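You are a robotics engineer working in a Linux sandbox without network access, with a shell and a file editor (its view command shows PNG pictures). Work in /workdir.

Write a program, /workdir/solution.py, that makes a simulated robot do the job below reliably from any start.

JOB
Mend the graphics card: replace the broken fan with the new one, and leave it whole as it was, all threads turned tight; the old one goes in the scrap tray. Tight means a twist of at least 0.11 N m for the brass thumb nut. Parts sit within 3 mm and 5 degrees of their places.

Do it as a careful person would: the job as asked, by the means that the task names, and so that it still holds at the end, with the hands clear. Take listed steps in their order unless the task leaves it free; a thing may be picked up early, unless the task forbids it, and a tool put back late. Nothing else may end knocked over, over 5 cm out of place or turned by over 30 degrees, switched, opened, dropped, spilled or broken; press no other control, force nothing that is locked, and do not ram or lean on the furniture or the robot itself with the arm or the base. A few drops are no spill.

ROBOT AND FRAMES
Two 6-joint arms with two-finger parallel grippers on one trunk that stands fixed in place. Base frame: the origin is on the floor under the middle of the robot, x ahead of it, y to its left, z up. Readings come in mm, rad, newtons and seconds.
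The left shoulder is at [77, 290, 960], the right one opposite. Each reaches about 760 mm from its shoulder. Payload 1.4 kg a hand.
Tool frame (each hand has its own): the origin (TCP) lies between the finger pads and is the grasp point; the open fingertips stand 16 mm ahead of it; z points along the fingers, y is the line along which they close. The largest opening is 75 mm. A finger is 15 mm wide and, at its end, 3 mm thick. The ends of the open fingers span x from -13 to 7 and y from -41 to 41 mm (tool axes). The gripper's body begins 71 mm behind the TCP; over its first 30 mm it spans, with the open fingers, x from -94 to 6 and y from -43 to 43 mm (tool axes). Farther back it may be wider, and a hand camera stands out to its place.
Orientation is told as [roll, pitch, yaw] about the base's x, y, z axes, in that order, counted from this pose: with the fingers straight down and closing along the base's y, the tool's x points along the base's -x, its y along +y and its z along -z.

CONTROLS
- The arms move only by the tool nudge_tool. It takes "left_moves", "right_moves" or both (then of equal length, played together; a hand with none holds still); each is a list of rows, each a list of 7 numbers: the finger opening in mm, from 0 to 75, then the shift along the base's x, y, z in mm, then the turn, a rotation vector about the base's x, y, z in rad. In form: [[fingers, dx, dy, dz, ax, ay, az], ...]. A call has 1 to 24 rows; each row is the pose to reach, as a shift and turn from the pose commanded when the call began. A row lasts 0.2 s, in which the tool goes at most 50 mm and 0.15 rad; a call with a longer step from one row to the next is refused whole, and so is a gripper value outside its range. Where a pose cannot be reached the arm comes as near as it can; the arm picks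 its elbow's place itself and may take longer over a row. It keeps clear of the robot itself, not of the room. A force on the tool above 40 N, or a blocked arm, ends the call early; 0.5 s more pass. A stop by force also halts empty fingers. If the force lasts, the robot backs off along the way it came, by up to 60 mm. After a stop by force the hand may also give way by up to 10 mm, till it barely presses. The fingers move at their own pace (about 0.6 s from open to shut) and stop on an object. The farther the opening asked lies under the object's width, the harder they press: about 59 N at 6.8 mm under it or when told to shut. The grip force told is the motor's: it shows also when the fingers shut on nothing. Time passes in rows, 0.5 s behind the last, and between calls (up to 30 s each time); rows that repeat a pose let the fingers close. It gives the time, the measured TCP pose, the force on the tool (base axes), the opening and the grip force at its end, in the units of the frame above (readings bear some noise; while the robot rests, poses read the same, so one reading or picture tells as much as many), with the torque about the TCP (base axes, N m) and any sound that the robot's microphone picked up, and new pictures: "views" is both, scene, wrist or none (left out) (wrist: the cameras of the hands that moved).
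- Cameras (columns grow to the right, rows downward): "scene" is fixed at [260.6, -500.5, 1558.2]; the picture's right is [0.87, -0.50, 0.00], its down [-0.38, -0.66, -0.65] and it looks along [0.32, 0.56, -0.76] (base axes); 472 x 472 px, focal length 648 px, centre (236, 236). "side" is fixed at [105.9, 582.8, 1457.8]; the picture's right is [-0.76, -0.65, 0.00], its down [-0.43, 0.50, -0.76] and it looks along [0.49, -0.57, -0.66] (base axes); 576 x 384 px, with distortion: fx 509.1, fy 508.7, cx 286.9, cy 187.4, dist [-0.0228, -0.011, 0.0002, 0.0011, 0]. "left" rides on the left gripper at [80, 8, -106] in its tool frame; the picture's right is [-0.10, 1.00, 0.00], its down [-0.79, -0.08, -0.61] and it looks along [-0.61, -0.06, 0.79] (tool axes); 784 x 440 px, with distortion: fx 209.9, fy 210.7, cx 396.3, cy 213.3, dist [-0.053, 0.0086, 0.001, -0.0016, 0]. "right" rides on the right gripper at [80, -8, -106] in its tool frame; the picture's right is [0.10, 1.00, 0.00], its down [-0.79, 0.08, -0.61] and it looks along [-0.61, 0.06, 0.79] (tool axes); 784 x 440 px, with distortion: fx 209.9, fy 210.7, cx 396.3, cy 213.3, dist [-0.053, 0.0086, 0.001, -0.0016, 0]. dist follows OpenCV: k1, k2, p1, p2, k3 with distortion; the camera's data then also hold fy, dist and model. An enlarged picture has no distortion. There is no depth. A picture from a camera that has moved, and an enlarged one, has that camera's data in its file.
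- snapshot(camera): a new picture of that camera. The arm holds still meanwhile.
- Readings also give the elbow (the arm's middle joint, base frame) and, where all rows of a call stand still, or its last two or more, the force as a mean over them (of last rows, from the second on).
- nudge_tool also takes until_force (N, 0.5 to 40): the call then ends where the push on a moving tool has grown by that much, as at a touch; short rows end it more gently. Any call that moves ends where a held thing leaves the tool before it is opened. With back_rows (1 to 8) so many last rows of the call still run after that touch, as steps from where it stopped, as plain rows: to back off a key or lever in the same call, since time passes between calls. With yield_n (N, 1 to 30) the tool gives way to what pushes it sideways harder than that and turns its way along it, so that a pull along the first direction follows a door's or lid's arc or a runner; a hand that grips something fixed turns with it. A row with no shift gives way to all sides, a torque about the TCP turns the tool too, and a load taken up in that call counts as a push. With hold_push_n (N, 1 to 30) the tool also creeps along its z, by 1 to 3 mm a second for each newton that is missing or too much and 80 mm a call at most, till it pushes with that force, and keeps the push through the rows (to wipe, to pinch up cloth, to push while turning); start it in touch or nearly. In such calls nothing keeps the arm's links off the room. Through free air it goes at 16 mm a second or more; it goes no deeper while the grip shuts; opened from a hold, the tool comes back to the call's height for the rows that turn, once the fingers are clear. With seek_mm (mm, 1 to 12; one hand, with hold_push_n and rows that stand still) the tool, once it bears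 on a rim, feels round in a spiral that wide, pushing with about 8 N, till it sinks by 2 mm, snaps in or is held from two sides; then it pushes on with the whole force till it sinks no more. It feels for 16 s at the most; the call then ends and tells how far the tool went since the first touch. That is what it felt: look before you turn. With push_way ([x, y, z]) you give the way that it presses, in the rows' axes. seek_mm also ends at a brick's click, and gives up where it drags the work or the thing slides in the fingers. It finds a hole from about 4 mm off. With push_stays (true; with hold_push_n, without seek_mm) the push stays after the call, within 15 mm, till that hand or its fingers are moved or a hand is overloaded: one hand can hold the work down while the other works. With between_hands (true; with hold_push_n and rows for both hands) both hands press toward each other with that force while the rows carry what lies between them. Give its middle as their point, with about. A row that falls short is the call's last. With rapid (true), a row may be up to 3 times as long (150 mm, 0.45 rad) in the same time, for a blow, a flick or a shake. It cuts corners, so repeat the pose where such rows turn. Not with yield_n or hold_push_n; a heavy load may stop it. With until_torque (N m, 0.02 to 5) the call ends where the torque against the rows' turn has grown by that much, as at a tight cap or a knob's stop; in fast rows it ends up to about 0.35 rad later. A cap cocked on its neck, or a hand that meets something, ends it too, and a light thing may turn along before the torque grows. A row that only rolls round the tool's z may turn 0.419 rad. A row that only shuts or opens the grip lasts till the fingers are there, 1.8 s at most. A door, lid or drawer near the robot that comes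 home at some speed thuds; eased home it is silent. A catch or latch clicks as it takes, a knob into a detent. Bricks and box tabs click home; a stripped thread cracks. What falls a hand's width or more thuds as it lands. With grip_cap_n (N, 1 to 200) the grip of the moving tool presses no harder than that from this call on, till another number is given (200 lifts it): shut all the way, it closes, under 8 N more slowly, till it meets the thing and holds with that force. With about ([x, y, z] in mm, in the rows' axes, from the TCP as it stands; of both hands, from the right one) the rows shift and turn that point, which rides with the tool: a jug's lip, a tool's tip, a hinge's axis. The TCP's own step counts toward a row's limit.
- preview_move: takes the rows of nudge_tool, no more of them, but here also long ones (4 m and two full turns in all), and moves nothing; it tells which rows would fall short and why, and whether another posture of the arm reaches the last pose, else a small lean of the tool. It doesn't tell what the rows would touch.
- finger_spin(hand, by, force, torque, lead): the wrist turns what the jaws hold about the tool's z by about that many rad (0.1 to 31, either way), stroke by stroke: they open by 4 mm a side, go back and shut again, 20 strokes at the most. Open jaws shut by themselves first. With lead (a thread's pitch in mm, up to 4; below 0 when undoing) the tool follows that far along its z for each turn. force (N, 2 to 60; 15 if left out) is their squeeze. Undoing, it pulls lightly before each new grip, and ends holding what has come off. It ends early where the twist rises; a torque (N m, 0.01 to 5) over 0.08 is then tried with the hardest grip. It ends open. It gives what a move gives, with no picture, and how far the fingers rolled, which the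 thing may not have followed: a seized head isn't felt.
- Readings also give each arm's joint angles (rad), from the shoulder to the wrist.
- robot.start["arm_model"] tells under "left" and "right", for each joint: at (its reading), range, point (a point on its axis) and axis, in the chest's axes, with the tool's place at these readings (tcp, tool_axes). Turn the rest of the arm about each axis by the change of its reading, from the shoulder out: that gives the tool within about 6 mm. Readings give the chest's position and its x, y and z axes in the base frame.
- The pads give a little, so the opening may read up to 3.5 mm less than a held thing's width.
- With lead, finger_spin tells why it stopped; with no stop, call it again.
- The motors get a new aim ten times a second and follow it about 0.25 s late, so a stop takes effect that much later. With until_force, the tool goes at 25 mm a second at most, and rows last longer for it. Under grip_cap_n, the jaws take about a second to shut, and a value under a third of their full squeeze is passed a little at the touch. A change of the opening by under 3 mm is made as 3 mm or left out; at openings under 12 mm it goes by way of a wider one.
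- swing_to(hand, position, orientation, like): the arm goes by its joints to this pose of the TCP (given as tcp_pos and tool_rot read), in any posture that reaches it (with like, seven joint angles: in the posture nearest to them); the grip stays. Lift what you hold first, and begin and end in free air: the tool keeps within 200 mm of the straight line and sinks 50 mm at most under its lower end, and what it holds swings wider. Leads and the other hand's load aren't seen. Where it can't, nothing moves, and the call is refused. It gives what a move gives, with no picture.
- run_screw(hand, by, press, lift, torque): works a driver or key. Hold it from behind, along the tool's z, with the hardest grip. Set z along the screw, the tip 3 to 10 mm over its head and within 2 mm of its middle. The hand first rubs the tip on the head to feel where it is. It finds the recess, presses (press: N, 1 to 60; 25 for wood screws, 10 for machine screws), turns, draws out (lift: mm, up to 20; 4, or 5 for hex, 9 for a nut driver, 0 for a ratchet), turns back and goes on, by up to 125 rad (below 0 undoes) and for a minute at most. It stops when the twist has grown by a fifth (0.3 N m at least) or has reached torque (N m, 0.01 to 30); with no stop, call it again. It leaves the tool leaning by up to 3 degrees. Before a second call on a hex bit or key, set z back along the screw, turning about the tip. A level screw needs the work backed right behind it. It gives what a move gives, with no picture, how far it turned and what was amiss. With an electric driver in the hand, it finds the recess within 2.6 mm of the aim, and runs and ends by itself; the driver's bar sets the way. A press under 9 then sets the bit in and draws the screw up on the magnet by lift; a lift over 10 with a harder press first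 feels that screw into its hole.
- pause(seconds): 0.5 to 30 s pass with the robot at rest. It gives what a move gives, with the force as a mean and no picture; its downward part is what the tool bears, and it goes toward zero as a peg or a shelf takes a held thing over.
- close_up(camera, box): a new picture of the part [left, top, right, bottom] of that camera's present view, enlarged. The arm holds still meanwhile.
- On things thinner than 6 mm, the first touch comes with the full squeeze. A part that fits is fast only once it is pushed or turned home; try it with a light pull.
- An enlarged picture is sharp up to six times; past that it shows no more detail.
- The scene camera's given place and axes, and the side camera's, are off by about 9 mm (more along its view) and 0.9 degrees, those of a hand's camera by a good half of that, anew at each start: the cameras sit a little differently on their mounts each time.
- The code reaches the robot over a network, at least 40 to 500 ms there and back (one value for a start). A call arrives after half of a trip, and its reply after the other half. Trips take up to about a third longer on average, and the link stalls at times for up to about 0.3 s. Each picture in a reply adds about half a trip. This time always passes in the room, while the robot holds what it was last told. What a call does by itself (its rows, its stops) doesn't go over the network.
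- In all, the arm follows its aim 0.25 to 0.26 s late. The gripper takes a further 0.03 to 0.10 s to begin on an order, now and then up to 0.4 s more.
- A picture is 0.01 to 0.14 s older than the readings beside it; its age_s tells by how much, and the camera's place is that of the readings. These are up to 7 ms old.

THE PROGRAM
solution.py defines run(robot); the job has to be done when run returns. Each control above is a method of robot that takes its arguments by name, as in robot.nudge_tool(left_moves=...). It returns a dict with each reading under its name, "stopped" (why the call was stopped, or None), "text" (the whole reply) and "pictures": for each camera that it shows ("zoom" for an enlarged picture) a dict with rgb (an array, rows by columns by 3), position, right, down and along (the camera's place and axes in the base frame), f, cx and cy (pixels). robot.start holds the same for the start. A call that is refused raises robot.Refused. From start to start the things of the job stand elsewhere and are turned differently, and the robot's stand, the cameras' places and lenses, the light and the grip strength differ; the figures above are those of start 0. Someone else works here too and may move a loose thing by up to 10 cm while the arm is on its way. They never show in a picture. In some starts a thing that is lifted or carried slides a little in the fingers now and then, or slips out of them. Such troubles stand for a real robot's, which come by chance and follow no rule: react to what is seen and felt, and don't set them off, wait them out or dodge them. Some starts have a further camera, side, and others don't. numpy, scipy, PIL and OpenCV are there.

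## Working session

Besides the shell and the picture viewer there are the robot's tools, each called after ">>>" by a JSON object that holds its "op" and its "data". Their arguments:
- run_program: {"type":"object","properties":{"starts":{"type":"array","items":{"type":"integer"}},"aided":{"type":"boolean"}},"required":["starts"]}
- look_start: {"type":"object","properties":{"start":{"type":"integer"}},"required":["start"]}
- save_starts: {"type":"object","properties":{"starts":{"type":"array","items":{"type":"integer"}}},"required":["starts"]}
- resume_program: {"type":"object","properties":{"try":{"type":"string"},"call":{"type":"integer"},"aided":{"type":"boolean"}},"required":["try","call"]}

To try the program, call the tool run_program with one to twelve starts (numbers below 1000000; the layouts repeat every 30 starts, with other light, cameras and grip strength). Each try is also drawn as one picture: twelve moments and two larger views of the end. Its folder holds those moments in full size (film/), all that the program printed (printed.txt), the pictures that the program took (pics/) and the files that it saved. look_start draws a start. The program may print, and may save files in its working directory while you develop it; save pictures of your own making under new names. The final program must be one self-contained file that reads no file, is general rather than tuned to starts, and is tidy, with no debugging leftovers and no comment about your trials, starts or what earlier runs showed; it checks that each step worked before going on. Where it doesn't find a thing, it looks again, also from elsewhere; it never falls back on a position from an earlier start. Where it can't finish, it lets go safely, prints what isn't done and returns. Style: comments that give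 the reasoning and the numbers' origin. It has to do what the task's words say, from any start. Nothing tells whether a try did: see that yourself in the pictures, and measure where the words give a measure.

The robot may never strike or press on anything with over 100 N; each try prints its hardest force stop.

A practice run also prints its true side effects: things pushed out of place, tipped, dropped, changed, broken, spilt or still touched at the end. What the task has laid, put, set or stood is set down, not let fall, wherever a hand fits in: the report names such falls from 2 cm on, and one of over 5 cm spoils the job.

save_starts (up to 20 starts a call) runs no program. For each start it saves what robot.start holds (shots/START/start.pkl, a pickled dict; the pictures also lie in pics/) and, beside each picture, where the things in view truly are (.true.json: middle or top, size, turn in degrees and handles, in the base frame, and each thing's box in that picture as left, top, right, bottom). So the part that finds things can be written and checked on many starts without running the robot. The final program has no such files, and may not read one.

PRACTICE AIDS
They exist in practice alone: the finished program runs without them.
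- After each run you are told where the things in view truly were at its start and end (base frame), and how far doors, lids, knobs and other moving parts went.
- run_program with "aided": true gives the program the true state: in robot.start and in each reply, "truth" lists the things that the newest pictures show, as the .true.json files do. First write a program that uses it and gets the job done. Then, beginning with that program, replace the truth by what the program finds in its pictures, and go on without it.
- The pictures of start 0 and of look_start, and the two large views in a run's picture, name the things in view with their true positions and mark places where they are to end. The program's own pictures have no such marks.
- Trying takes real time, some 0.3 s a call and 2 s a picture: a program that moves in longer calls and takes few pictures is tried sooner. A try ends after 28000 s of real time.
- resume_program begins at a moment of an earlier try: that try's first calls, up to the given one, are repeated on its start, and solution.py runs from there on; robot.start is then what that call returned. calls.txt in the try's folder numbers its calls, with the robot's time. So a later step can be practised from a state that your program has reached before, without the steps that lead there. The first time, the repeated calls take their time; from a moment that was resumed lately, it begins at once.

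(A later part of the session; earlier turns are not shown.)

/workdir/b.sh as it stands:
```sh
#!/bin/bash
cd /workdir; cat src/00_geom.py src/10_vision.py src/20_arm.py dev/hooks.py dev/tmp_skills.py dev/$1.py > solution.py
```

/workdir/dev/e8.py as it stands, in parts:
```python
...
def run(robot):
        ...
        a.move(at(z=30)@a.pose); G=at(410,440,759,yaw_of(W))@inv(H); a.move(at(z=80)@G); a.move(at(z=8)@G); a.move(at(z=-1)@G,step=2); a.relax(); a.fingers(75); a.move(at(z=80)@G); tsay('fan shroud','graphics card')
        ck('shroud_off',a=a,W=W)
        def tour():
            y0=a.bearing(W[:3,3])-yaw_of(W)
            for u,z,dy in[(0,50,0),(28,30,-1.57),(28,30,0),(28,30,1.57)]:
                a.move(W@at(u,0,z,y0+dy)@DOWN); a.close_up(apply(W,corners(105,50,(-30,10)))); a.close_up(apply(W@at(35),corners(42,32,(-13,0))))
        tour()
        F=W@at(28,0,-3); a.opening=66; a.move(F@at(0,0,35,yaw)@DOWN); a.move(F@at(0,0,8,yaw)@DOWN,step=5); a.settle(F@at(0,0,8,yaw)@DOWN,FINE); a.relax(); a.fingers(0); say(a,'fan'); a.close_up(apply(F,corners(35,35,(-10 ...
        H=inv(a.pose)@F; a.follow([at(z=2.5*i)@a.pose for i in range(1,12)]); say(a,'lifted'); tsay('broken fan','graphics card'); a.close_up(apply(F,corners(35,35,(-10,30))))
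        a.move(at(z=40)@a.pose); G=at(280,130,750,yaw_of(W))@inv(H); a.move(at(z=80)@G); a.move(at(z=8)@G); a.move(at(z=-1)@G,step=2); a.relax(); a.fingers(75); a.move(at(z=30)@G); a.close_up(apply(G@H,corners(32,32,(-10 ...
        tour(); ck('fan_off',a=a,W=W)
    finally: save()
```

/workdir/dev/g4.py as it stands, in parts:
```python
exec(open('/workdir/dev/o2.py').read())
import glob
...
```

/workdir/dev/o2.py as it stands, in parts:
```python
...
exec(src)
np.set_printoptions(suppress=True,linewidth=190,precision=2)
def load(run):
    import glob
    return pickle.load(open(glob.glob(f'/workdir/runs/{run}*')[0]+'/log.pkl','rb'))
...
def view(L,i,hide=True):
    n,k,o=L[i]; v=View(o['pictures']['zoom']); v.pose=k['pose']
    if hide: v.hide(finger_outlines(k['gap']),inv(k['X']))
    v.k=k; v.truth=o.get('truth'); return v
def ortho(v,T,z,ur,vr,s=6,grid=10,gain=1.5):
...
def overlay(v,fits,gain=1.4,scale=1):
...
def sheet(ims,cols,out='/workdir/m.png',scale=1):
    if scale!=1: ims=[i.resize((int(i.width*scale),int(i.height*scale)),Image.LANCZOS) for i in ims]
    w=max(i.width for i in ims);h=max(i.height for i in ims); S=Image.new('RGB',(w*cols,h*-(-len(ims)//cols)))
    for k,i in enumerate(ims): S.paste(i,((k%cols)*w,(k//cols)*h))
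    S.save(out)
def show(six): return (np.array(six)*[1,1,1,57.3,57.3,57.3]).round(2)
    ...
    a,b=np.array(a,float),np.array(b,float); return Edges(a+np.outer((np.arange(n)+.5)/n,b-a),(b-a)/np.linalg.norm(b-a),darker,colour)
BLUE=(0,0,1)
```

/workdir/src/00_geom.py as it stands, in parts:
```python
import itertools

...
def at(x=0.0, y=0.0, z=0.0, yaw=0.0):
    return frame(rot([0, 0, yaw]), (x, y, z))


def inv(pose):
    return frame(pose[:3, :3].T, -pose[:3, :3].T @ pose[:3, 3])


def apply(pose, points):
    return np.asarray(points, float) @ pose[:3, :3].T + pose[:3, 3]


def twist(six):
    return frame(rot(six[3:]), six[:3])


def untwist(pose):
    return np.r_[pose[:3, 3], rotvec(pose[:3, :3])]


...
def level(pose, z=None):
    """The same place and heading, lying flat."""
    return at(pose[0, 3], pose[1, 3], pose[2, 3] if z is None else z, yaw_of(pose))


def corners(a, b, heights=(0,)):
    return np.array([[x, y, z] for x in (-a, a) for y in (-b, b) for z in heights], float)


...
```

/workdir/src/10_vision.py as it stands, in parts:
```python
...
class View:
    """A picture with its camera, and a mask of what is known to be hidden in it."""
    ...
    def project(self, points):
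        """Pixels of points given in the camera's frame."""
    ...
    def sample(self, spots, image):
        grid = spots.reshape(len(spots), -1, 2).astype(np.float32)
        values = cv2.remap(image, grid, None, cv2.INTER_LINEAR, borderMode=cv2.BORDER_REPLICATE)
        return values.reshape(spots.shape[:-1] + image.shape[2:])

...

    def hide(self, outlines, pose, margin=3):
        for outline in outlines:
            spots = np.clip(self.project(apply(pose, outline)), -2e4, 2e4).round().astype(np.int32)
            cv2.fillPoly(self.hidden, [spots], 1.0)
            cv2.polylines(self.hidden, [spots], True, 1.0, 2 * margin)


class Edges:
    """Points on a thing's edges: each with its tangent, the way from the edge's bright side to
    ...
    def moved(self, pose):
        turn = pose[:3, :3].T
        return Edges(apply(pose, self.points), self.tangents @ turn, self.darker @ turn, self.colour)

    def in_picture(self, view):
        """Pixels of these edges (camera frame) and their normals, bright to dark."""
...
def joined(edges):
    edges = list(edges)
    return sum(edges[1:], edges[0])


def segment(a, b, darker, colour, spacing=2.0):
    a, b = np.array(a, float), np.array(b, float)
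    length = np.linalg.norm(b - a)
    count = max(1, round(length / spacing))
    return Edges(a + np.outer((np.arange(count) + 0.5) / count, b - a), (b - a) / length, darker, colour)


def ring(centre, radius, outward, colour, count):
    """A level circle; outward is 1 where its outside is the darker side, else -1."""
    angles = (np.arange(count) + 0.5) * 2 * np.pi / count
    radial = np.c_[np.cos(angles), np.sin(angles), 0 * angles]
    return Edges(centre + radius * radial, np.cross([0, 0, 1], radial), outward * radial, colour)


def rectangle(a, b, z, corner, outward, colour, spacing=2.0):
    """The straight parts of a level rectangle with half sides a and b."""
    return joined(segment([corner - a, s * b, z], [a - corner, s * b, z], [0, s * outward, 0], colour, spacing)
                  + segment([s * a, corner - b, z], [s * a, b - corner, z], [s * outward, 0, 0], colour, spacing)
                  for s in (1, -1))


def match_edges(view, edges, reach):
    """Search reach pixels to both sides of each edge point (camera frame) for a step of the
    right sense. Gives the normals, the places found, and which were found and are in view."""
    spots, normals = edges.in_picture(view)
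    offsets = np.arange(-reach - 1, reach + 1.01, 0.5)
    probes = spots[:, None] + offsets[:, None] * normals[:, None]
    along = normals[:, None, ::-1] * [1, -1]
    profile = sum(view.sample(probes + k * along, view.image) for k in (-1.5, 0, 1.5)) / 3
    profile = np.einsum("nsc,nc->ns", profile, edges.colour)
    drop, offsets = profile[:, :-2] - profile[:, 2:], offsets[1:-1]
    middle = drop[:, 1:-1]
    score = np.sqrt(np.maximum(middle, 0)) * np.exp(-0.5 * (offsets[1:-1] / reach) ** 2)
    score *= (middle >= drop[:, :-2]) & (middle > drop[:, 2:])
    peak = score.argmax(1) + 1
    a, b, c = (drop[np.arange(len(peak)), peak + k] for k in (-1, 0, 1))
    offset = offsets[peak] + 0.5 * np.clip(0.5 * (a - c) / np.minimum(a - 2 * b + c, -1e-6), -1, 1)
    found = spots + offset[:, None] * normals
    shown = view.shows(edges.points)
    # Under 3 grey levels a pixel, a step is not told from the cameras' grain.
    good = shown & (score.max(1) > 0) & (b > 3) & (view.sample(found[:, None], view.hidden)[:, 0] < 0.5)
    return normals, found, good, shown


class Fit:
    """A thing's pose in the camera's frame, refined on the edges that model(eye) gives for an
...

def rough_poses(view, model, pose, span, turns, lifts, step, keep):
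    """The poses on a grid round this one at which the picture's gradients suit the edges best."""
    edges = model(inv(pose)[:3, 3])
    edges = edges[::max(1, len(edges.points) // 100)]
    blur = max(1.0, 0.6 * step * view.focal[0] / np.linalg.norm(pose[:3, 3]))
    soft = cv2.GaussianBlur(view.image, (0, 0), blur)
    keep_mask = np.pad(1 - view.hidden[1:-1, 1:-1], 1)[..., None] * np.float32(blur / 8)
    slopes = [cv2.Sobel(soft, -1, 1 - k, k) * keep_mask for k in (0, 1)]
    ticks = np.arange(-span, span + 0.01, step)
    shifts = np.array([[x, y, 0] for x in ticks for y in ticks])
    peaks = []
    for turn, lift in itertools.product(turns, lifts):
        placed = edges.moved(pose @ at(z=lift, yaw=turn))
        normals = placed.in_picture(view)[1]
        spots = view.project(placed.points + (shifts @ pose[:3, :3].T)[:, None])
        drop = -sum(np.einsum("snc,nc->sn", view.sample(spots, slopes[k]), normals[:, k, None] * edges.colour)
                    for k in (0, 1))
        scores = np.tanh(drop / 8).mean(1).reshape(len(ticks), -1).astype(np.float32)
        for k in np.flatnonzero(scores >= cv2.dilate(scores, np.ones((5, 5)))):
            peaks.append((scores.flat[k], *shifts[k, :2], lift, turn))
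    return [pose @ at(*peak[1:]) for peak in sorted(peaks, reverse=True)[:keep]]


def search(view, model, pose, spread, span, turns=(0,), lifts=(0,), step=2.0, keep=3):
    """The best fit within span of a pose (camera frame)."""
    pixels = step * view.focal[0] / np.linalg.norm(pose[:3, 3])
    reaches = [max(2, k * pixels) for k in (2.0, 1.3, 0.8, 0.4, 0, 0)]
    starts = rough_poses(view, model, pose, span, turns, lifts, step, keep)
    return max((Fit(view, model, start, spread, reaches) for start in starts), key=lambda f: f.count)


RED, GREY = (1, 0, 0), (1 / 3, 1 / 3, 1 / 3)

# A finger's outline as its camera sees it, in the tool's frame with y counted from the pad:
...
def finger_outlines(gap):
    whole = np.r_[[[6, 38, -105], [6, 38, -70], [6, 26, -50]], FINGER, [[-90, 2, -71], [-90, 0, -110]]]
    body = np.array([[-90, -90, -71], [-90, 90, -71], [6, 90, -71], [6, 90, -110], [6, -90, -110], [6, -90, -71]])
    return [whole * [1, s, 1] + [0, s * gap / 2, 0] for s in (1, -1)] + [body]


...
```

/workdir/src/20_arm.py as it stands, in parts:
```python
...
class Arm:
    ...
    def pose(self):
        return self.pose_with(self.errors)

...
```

```bash
cd /workdir; python3 - <<'E'
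s=open('src/10_vision.py').read()
old=s[s.index('def rough_poses('):s.index('RED, GREY = ')]
new='''def search(view, model, guesses, spread, span, step, keep=3):
    """The best fit within span of any of these poses (camera frame).

    Each guess is slid over a grid in its own plane; the few places where the blurred picture's
    gradients suit its edges best are then refined."""
    pixels = step * view.focal[0] / np.linalg.norm(guesses[0][:3, 3])
    blur = max(1.0, 0.6 * pixels)
    soft = cv2.GaussianBlur(view.image, (0, 0), blur)
    usable = np.pad(1 - view.hidden[1:-1, 1:-1], 1)[..., None] * np.float32(blur / 8)
    slopes = [cv2.Sobel(soft, -1, 1 - k, k) * usable for k in (0, 1)]
    ticks = np.arange(-span, span + 0.01, step)
    shifts = np.array([[x, y, 0] for x in ticks for y in ticks])
    peaks = []
    for guess in guesses:
        edges = model(inv(guess)[:3, 3])
        edges = edges[::max(1, len(edges.points) // 100)].moved(guess)
        normals = edges.in_picture(view)[1]
        spots = view.project(edges.points + (shifts @ guess[:3, :3].T)[:, None])
        drop = -sum(np.einsum("snc,nc->sn", view.sample(spots, slopes[k]), normals[:, k, None] * edges.colour)
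                    for k in (0, 1))
        scores = np.tanh(drop / 8).mean(1).reshape(len(ticks), -1).astype(np.float32)
        for k in np.flatnonzero(scores >= cv2.dilate(scores, np.ones((5, 5)))):
            peaks.append((scores.flat[k], guess @ at(*shifts[k])))
    peaks.sort(key=lambda peak: -peak[0])
    reaches = [max(2, k * pixels) for k in (2.0, 1.3, 0.8, 0.4, 0, 0)]
    return max((Fit(view, model, pose, spread, reaches) for _, pose in peaks[:keep]), key=lambda fit: fit.count)


'''
s=s.replace(old,new)
s=s.replace('''RED, GREY = (1, 0, 0), (1 / 3, 1 / 3, 1 / 3)
''','''RED, BLUE, GREY = (1, 0, 0), (0, 0, 1), (1 / 3, 1 / 3, 1 / 3)
''')
s=s.replace('''    def hide(self, outlines, pose, margin=3):
        for outline in outlines:
            spots = np.clip(self.project(apply(pose, outline)), -2e4, 2e4).round().astype(np.int32)
            cv2.fillPoly(self.hidden, [spots], 1.0)
            cv2.polylines(self.hidden, [spots], True, 1.0, 2 * margin)
''','''    def area(self, outline, convex=False):
        """The pixels inside an outline (camera frame), or inside the hull of these points."""
        spots = np.clip(self.project(outline), -2e4, 2e4).round().astype(np.int32)
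        return cv2.fillPoly(np.zeros_like(self.hidden), [cv2.convexHull(spots) if convex else spots], 1.0)

    def without(self, area):
        """This view with an area hidden, and the 3 pixels round it that its blur reaches."""
        view = copy.copy(self)
        view.hidden = np.maximum(self.hidden, cv2.dilate(area, np.ones((7, 7))))
        return view
''')
s=s.replace('''def ring(centre, radius, outward, colour, count):
    """A level circle; outward is 1 where its outside is the darker side, else -1."""
    angles = (np.arange(count) + 0.5) * 2 * np.pi / count
''','''def ring(centre, radius, outward, colour, count, towards=0.0, half=np.pi):
    """A level circle, or the arc round one heading; outward is 1 where its outside is the
    darker side, else -1."""
    angles = towards + half * ((2 * np.arange(count) + 1) / count - 1)
''')
old=s[s.index('def rectangle('):s.index('def match_edges(')]
new='''def box_sides(eye, a, b, corner, outward, colour, spacing=2.0):
    """The straight parts of a box's top rim (half sides a and b): those whose wall is turned
    away from the eye, and those whose wall faces it."""
    rim = joined(segment([corner - a, s * b, 0], [a - corner, s * b, 0], [0, s, 0], colour, spacing)
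                 + segment([s * a, corner - b, 0], [s * a, b - corner, 0], [s, 0, 0], colour, spacing)
                 for s in (1, -1))
    facing = np.sum((eye - rim.points) * rim.darker, 1) > 0
    rim.darker = outward * rim.darker
    return rim[~facing], rim[facing]


def blocked(eye, points, low, high):
    """Which points a box hides from the eye."""
    way = np.where(abs(eye - points) < 1e-9, 1e-9, eye - points)
    a, b = (low - points) / way, (high - points) / way
    return np.maximum(np.minimum(a, b).max(1), 0) < np.minimum(np.maximum(a, b).min(1), 1)


'''
s=s.replace(old,new)
open('src/10_vision.py','w').write(s)
s=open('src/00_geom.py').read()
s=s.replace('import itertools','import copy\nimport itertools')
s=s.replace('''def corners(a, b, heights=(0,)):
    return np.array([[x, y, z] for x in (-a, a) for y in (-b, b) for z in heights], float)
''','''def corners(low, high):
    return np.array(list(itertools.product(*zip(low, high))), float)
''')
open('src/00_geom.py','w').write(s)
E
cat > src/15_things.py <<'E'


# ---------------------------------------------------------------- the things
# A thing's frame lies in the middle of its top, z up. The card's frame is that of its shroud,
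# with x from the bracket towards the broken fan. The sizes were measured by fitting each
# outline to close-ups from several sides, and hold to about 0.1 mm.

TABLE = 740.0    # nominal; what it is off by goes into each arm's calibration
STUD_X, STUD_TOP = 67.0, 8.5
FAN_X, FAN_Z, PEG_TOP = 27.95, -3.2, -6.0


class Thing:
    period = 2 * np.pi     # the turn after which it looks the same
    mark = (0, 0, 0)       # the middle of its tell-tale colour
    patch = 40             # how wide that colour spreads
    least_share = 0.7      # of its edges in view, so many have to be found

    def __init__(self, name):
        self.name = name
        self.pose = None      # where it was last seen
        self.seat = None      # its place in the card's frame, if it belongs to the card
        self.fitted = False   # whether it sits there
        self.arm = None       # the arm that holds it,
        self.in_hand = None   # and its pose in that tool's frame

    @property
    def height(self):
        return -self.low[2]

    def lying(self, x, y, yaw):
        return at(x, y, TABLE + self.height, yaw)

    def body(self, margin=0):
        return corners(np.subtract(self.low, margin), np.add(self.high, margin))

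    def covers(self, view, pose):
        """The pixels that it takes up at this pose (camera frame)."""
        return view.area(apply(pose, self.body()), convex=True)

    def recognised(self, fit):
        return fit.share >= self.least_share and fit.count >= 0.25 * len(fit.edges.points)


def fan_face(label=True):
    face = joined(ring([x, y, 0], 2.3, -1, GREY, 10) for x in (-20, 20) for y in (-20, 20))
    return face + ring([0, 0, 0], 23.47, -1, RED if label else GREY, 48) + FAN_LABEL[:32 * label]


FAN_LABEL = ring([0, 0, -0.55], 7.18, 1, RED, 32)  # white on the blue hub


class Fan(Thing):
    low, high, period = (-25, -25, -10), (25, 25, 0), np.pi / 2
    face = fan_face()

    def edges(self, eye):
        """The face and, where it lies on a plain ground, the dark frame's outline."""
        if self.arm or self.fitted:
            return self.face
        far, near = box_sides(eye, 25, 25, 4, -1, RED, 3.0)
        return self.face + far + near.moved(at(z=-9.7))

    @staticmethod
    def tint(red, green, blue):
        return blue - red > 0.6  # logarithms: blades at least 1.8 times as blue as red, the mat 1.3


class BrokenFan(Fan):
    face = fan_face(label=False)
    least_share = 0.6

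    @staticmethod
    def tint(red, green, blue):
        return (red - blue > 0.2) & (red - green < 0.4) & (green - blue < 0.6)


class Shroud(Thing):
    low, high, period, patch = (-79, -29.5, -19), (79, 29.5, 0), np.pi, 110
    holes = [ring([x, 0, 0], 22.5, -1, RED, 64) for x in (-28, 28)]

    def edges(self, eye):
        # Where a wall faces the eye, the rim is white on white.
        return box_sides(eye, 79, 29.5, 5, 1, RED)[0] + joined(self.holes)

    def covers(self, view, pose):
        area = super().covers(view, pose)
        for hole in self.holes:
            top, under = (view.area(apply(pose @ at(z=z), hole.points)) for z in (0, -2.5))
            area *= 1 - top * under
        return area

    @staticmethod
    def tint(red, green, blue):
        return green > np.median(green[green > 0]) + 0.3


class Nut(Thing):
    low, high, patch = (-8, -8, -16), (8, 8, 0), 16

    def edges(self, eye):
        """Its outline; brass has next to no blue in it. The knurls' mean radius is 7.9 mm and
        the plain collar's 7.6 mm."""
        towards = np.arctan2(eye[1], eye[0])
        half = np.arccos(min(1, 7.8 / np.hypot(eye[0], eye[1])))
        edges = (ring([0, 0, -15.56], 7.6, -1, BLUE, 30, towards, half)
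                 + ring([0, 0, -1.2], 7.9, -1, BLUE, 30, towards + np.pi, np.pi - half))
        for angle in (towards - half, towards + half):
            out = np.array([np.cos(angle), np.sin(angle), 0])
            edges += segment(7.6 * out - [0, 0, 15], 7.6 * out - [0, 0, 10], -out, BLUE, 1.5)
            edges += segment(7.9 * out - [0, 0, 8], 7.9 * out - [0, 0, 2], -out, BLUE, 1.5)
        return edges

    @staticmethod
    def tint(red, green, blue):
        return (green - blue > 0.7) & (red - green < 0.6)


class Tray(Thing):
    low, high, period, patch = (-60, -55, -26), (60, 55, 0), np.pi, 100
    floor = -22
    least_share = 0.6

    def edges(self, eye):
        far, near = box_sides(eye, 60, 55, 12, -1, (-1, 1, 0), 3.0)
        return far + near.moved(at(z=-25))

    @staticmethod
    def tint(red, green, blue):
        return red - green > 0.55


def card_board():
    """The green board and its gold contacts, told from the mat by hue, since they mirror the
    lamps and may be darker or brighter than it."""
    z, green, gold = -27.9, (0, -1, 1), (-1, 0, 1)
    return joined([segment([-95, 36.1, z], [80, 36.1, z], [0, -1, 0], green, 4),
                   segment([31, -33.1, z], [80, -33.1, z], [0, 1, 0], green, 4),
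                   segment([-95, -33.1, z], [-61, -33.1, z], [0, 1, 0], green, 4),
                   segment([82.25, -31, z], [82.25, 34, z], [-1, 0, 0], green, 3),
                   segment([-43, -35.5, z], [27, -35.5, z], [0, 1, 0], RED, 3),
                   segment([-43, -40.65, z], [27, -40.65, z], [0, 1, 0], gold, 3),
                   segment([-57.6, -36.5, z], [-57.6, -40, z], [1, 0, 0], gold, 1),
                   segment([27.0, -36.5, z], [27.0, -40, z], [-1, 0, 0], gold, 1)])


def card_metal():
    """The ends of the heat sink's 18 fins and the three sockets behind the bracket."""
    fins = [Edges([[s * 76.2, y, -13] for y in np.linspace(-25.85, 25.85, 18)], [0, 1, 0], [s, 0, 0], RED)
            for s in (1, -1)]
    sockets = [segment([-88.2, y - 6, -21.2], [-88.2, y + 6, -21.2], [1, 0, 0], RED)
               + joined(segment([-97, y + 8 * s, -21.2], [-89, y + 8 * s, -21.2], [0, s, 0], RED) for s in (1, -1))
               for y in (-20.2, 1.9, 23.95)]
    return joined(fins + sockets)


class Card(Thing):
    low, high = (-102, -46, -32), (84, 40, STUD_TOP)
    mark, tint = (-FAN_X, 0, FAN_Z), staticmethod(Fan.tint)
    board, metal = card_board(), card_metal()

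    def __init__(self):
        super().__init__("card")
        self.shroud, self.old_fan, self.new_fan = Shroud("shroud"), BrokenFan("broken fan"), Fan("new fan")
        self.nuts = [Nut("thumb nut at the card's end"), Nut("thumb nut by the bracket")]
        self.parts = [self.shroud, self.old_fan, self.new_fan, *self.nuts]
        seats = [at(), at(FAN_X, 0, FAN_Z), at(FAN_X, 0, FAN_Z), at(STUD_X, 0, 16), at(-STUD_X, 0, 16)]
        for part, seat in zip(self.parts, seats):
            part.seat, part.fitted = seat, part is not self.new_fan

    def edges(self, eye):
        good_fan = at(*self.mark)
        if self.shroud.fitted:
            seen = ~blocked(eye, self.board.points, Shroud.low, Shroud.high)
            return self.shroud.edges(eye) + self.board[seen] + FAN_LABEL.moved(good_fan)
        base = self.board + self.metal
        hidden = (blocked(eye, base.points, (-75, -26, -28), (75, 26, -13.2))
                  | blocked(eye, base.points, (-53, -25, -13), (53, 25, FAN_Z)))
        faces = [fan.face.moved(fan.seat) for fan in (self.old_fan, self.new_fan) if fan.fitted]
        return joined([base[~hidden], Fan.face.moved(good_fan), *faces])
E
cat > dev/o2.py.new <<'E'
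import pickle,sys,glob,time,numpy as np
exec(''.join(open(f).read() for f in sorted(glob.glob('/workdir/src/*.py'))))
E
python3 - <<'E'
s=open('/workdir/dev/o2.py').read()
s=open('/workdir/dev/o2.py.new').read()+s[s.index('np.set_printoptions'):]
s=s.replace("    if hide: v.hide(finger_outlines(k['gap']),inv(k['X']))\n","    if hide: v=v.without(np.max([v.area(apply(inv(k['X']),o)) for o in finger_outlines(k['gap'])],0))\n")
s=s.replace("v=View(o['pictures']['zoom'])","v=View(list(o['pictures'].values())[0])").replace("BLUE=(0,0,1)\n","")
open('/workdir/dev/o2.py','w').write(s)
E
rm dev/o2.py.new
cat > dev/g5.py <<'E'
exec(open('/workdir/dev/o2.py').read())
L=load('014'); I,P,p=pickle.load(open('/tmp/P2.pkl','rb')); rng=np.random.default_rng(0)
k=L[388][1]; W=level(k['pose']@k['fits'][0],772)@at(1.3,-1.6)
c=Card(); c.shroud.fitted=False; ims=[]
for i in [399,402,405,408,400,403,406,409,416,418,431,432,434,437,440,441]:
    c.old_fan.fitted=i<417; v=view(L,i); T=inv(v.pose)@W@(at(0,-3) if i>430 else at())
    if i in(416,418): v=v.without(c.old_fan.covers(v,inv(v.k['X'])@inv(L[416][1]['tool'])@W@c.old_fan.seat))
    t=time.time(); F=[search(v,c.edges,[T@twist(rng.normal(0,1,6)*[2,2,1,.008,.008,.015])],(5,5,5,.03,.03,.05),8,1.5) for _ in range(5)]
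    f=max(F,key=lambda f:f.count); d=np.array([untwist(inv(f.pose@at(28))@g.pose@at(28)) for g in F])
    print(i,f.count,f.shown.sum(),len(f.shown),[round(float(g.share),2) for g in F],abs(d[:,:3]).max(0),show(f.doubt),round((time.time()-t)/5,2))
    if i in(402,408,418,431): ims.append(overlay(v,[f]))
sheet(ims,2)
E
python3 dev/g5.py
```

```text
399 337 365 376 [0.92, 0.92, 0.92, 0.92, 0.92] [0. 0. 0.] [0.03 0.03 0.06 0.09 0.06 0.03] 0.08
402 324 346 375 [0.94, 0.94, 0.94, 0.94, 0.94] [0.   0.   0.01] [0.03 0.03 0.07 0.07 0.06 0.03] 0.07
405 327 366 376 [0.89, 0.89, 0.89, 0.89, 0.89] [0.   0.01 0.01] [0.03 0.04 0.06 0.09 0.05 0.03] 0.07
408 281 317 394 [0.89, 0.89, 0.89, 0.89, 0.89] [0.   0.01 0.01] [0.04 0.04 0.08 0.1  0.06 0.04] 0.06
400 192 220 376 [0.87, 0.87, 0.86, 0.86, 0.87] [0.   0.01 0.02] [0.02 0.03 0.07 0.06 0.06 0.03] 0.08
403 172 213 375 [0.8, 0.81, 0.8, 0.81, 0.8] [0.   0.   0.01] [0.02 0.03 0.08 0.04 0.06 0.03] 0.08
406 177 217 376 [0.81, 0.82, 0.81, 0.81, 0.81] [0.   0.01 0.01] [0.02 0.03 0.06 0.06 0.05 0.03] 0.07
409 195 226 394 [0.86, 0.86, 0.86, 0.86, 0.86] [0.01 0.   0.01] [0.02 0.02 0.05 0.06 0.06 0.03] 0.09
416 66 81 406 [0.81, 0.81, 0.8, 0.81, 0.79] [0.   0.02 0.02] [0.03 0.04 0.07 0.07 0.09 0.04] 0.1
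418 62 70 319 [0.89, 0.89, 0.89, 0.89, 0.89] [0.01 0.01 0.02] [0.04 0.05 0.12 0.09 0.39 0.06] 0.07
431 241 258 319 [0.93, 0.93, 0.93, 0.93, 0.93] [0. 0. 0.] [0.03 0.03 0.07 0.05 0.05 0.02] 0.06
432 183 202 319 [0.91, 0.91, 0.91, 0.91, 0.91] [0. 0. 0.] [0.03 0.02 0.07 0.04 0.05 0.02] 0.06
434 4 80 255 [0.05, 0.05, 0.05, 0.04, 0.04] [ 5.34 18.22  2.19] [2.02 1.85 4.16 1.71 1.63 0.82] 0.06
437 48 67 255 [0.7, 0.69, 0.69, 0.49, 0.72] [7.   1.04 4.07] [0.48 0.4  0.91 0.33 0.18 0.08] 0.06
440 64 84 255 [0.73, 0.09, 0.76, 0.14, 0.75] [3.92 6.72 1.73] [0.44 0.36 0.8  0.29 0.17 0.07] 0.05
441 28 52 255 [0.13, 0.54, 0.52, 0.15, 0.42] [5.78 7.05 4.46] [0.46 0.33 0.73 0.2  0.17 0.12] 0.06
```

View /workdir/m.png

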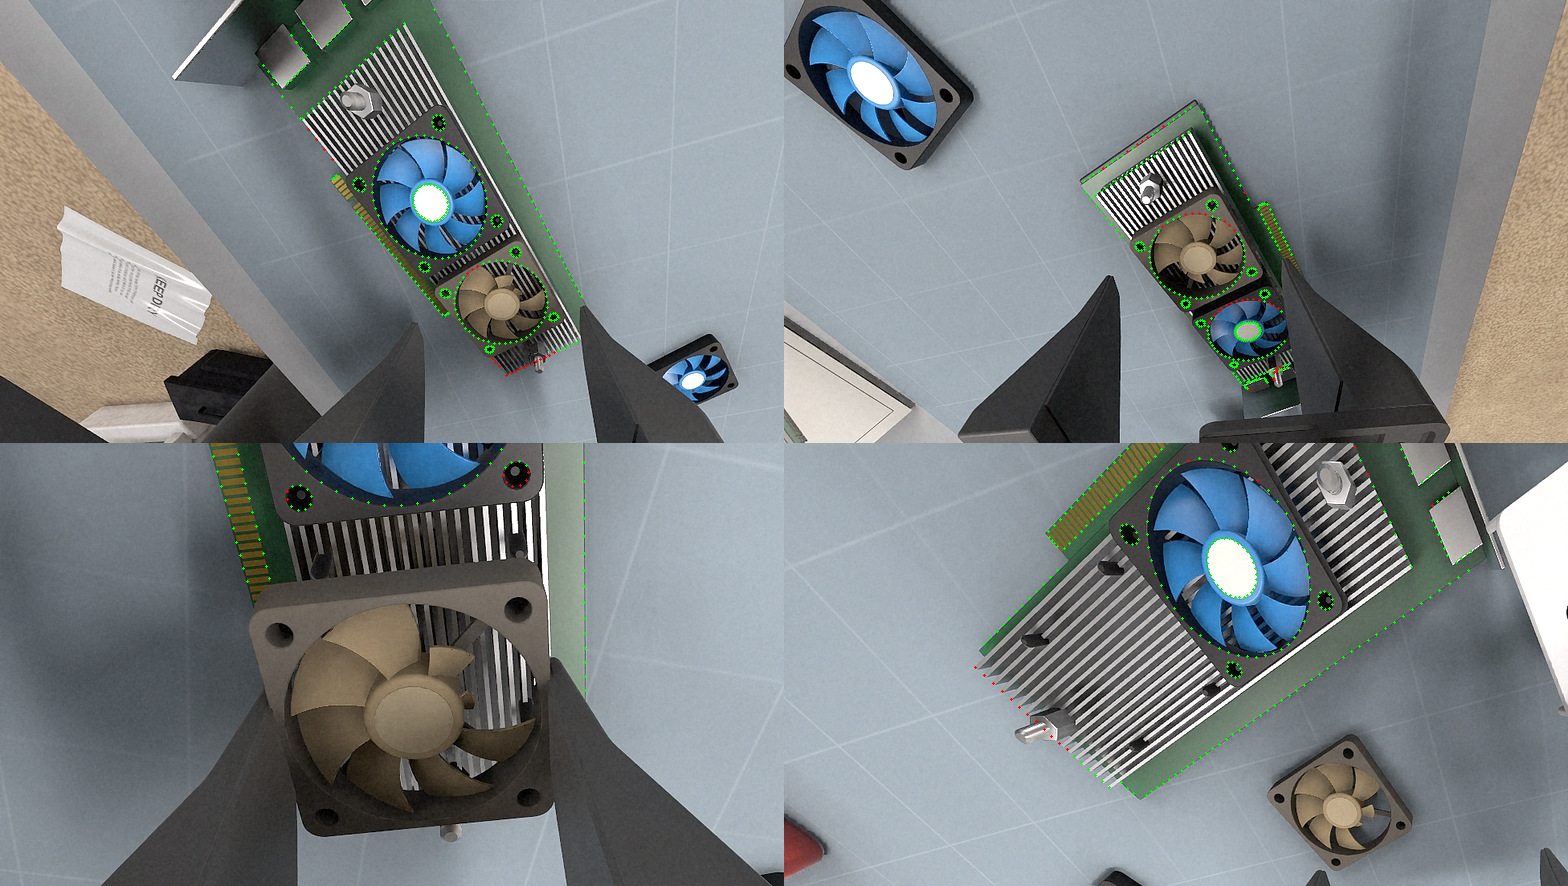

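```bash
cd /workdir && ls -la . src dev | head -80 && cat src/00_geom.py && cat b.sh
```

```text
.:
total 9192
drwxr-xr-x  8 agent agent    4096 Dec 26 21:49 .
drwxr-xr-x 22 root  root     4096 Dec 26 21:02 ..
-rwxr-xr-x  1 agent agent     130 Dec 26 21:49 b.sh
drwxr-xr-x  2 agent agent    4096 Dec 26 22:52 dev
-rw-r--r--  1 agent agent     922 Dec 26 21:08 lay.py
-rw-r--r--  1 agent agent 2257291 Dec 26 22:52 m.png
-rw-r--r--  1 agent agent 1905223 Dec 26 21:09 m1.png
-rw-r--r--  1 agent agent 5112398 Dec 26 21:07 m2.png
-rw-r--r--  1 agent agent     678 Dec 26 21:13 mont.py
-rw-r--r--  1 agent agent   23342 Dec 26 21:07 overview.txt
drwxr-xr-x  2 agent agent    4096 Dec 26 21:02 pics
drwxr-xr-x 32 agent agent    4096 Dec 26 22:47 runs
drwxr-xr-x 32 agent agent    4096 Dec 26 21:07 shots
-rw-r--r--  1 agent agent   29026 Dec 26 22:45 solution.py
drwxr-xr-x  2 agent agent    4096 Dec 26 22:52 src
drwxr-xr-x  3 agent agent    4096 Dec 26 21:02 start0
-rw-r--r--  1 agent agent     446 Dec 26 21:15 t1.py
-rw-r--r--  1 agent agent    2378 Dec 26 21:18 t2.py
-rw-r--r--  1 agent agent    1086 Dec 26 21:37 t3.py
-rw-r--r--  1 agent agent    1800 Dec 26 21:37 t4.py
-rw-r--r--  1 agent agent     699 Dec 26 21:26 t5.py
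-rw-r--r--  1 agent agent     345 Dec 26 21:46 t6.py

dev:
total 112
drwxr-xr-x 2 agent agent 4096 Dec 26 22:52 .
drwxr-xr-x 8 agent agent 4096 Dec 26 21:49 ..
-rw-r--r-- 1 agent agent 4479 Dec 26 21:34 arm.py
-rw-r--r-- 1 agent agent 2494 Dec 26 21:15 base.py
-rw-r--r-- 1 agent agent  643 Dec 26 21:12 e1.py
-rw-r--r-- 1 agent agent 1018 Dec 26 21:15 e2.py
-rw-r--r-- 1 agent agent  608 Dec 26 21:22 e3.py
-rw-r--r-- 1 agent agent 1009 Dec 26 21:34 e4.py
-rw-r--r-- 1 agent agent 2648 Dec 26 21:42 e5.py
-rw-r--r-- 1 agent agent  996 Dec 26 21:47 e6.py
-rw-r--r-- 1 agent agent 1770 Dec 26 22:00 e7.py
-rw-r--r-- 1 agent agent 4081 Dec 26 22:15 e8.py
-rw-r--r-- 1 agent agent  668 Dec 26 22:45 e9.py
-rw-r--r-- 1 agent agent  869 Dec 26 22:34 g1.py
-rw-r--r-- 1 agent agent 2829 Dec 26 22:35 g2.py
-rw-r--r-- 1 agent agent 1660 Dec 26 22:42 g3.py
-rw-r--r-- 1 agent agent  218 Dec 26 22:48 g4.py
-rw-r--r-- 1 agent agent  958 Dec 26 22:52 g5.py
-rw-r--r-- 1 agent agent 1760 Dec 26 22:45 hooks.py
-rw-r--r-- 1 agent agent 1596 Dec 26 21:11 kin.py
-rw-r--r-- 1 agent agent 4438 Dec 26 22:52 o2.py
-rw-r--r-- 1 agent agent 1290 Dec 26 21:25 off.py
-rw-r--r-- 1 agent agent  832 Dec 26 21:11 reach.py
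-rw-r--r-- 1 agent agent 1131 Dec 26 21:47 tmp_skills.py
-rw-r--r-- 1 agent agent 7804 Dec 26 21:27 vis.py

src:
total 48
drwxr-xr-x 2 agent agent  4096 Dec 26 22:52 .
drwxr-xr-x 8 agent agent  4096 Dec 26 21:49 ..
-rw-r--r-- 1 agent agent  2162 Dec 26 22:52 00_geom.py
-rw-r--r-- 1 agent agent 11429 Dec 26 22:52 10_vision.py
-rw-r--r-- 1 agent agent  7500 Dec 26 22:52 15_things.py
-rw-r--r-- 1 agent agent 12466 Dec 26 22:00 20_arm.py
import copy
import itertools

import cv2
import numpy as np

DEG = np.pi / 180


# ---------------------------------------------------------------- geometry
# Poses are 4 x 4 matrices, lengths are in mm and angles in rad.

def rot(vector):
    return cv2.Rodrigues(np.asarray(vector, float))[0]


def rotvec(matrix):
    spin = np.array([matrix[2, 1] - matrix[1, 2], matrix[0, 2] - matrix[2, 0],
                     matrix[1, 0] - matrix[0, 1]]) / 2
    sine, cosine = np.linalg.norm(spin), (np.trace(matrix) - 1) / 2
    if sine < 1e-6:
        return spin if cosine > 0 else cv2.Rodrigues(np.ascontiguousarray(matrix))[0].ravel()
    return spin / sine * np.arctan2(sine, cosine)


def frame(matrix=None, place=(0, 0, 0)):
    pose = np.eye(4)
    pose[:3, 3] = place
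    if matrix is not None:
        pose[:3, :3] = matrix
    return pose


def at(x=0.0, y=0.0, z=0.0, yaw=0.0):
    return frame(rot([0, 0, yaw]), (x, y, z))


def inv(pose):
    return frame(pose[:3, :3].T, -pose[:3, :3].T @ pose[:3, 3])


def apply(pose, points):
    return np.asarray(points, float) @ pose[:3, :3].T + pose[:3, 3]


def twist(six):
    return frame(rot(six[3:]), six[:3])


def untwist(pose):
    return np.r_[pose[:3, 3], rotvec(pose[:3, :3])]


def gap_between(goal, pose):
    """Shift and turn, in base axes, that take pose to goal."""
    return np.r_[goal[:3, 3] - pose[:3, 3], rotvec(goal[:3, :3] @ pose[:3, :3].T)]


def yaw_of(pose):
    return np.arctan2(pose[1, 0], pose[0, 0])


def tilt_of(pose):
    return np.arccos(np.clip(pose[2, 2], -1, 1))


def wrap(angle, period=2 * np.pi):
    return (angle + period / 2) % period - period / 2


def level(pose, z=None):
    """The same place and heading, lying flat."""
    return at(pose[0, 3], pose[1, 3], pose[2, 3] if z is None else z, yaw_of(pose))


def corners(low, high):
    return np.array(list(itertools.product(*zip(low, high))), float)


def jacobian(function, steps):
    value = function(np.zeros(len(steps)))
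    return value, np.stack([(function(d) - value) / d.sum() for d in np.diag(steps)], 1)


DOWN = frame(np.diag([-1.0, 1.0, -1.0]))  # fingers down, closing along y, camera on the -x side
#!/bin/bash
cd /workdir; cat src/00_geom.py src/10_vision.py src/20_arm.py dev/hooks.py dev/tmp_skills.py dev/$1.py > solution.py
```

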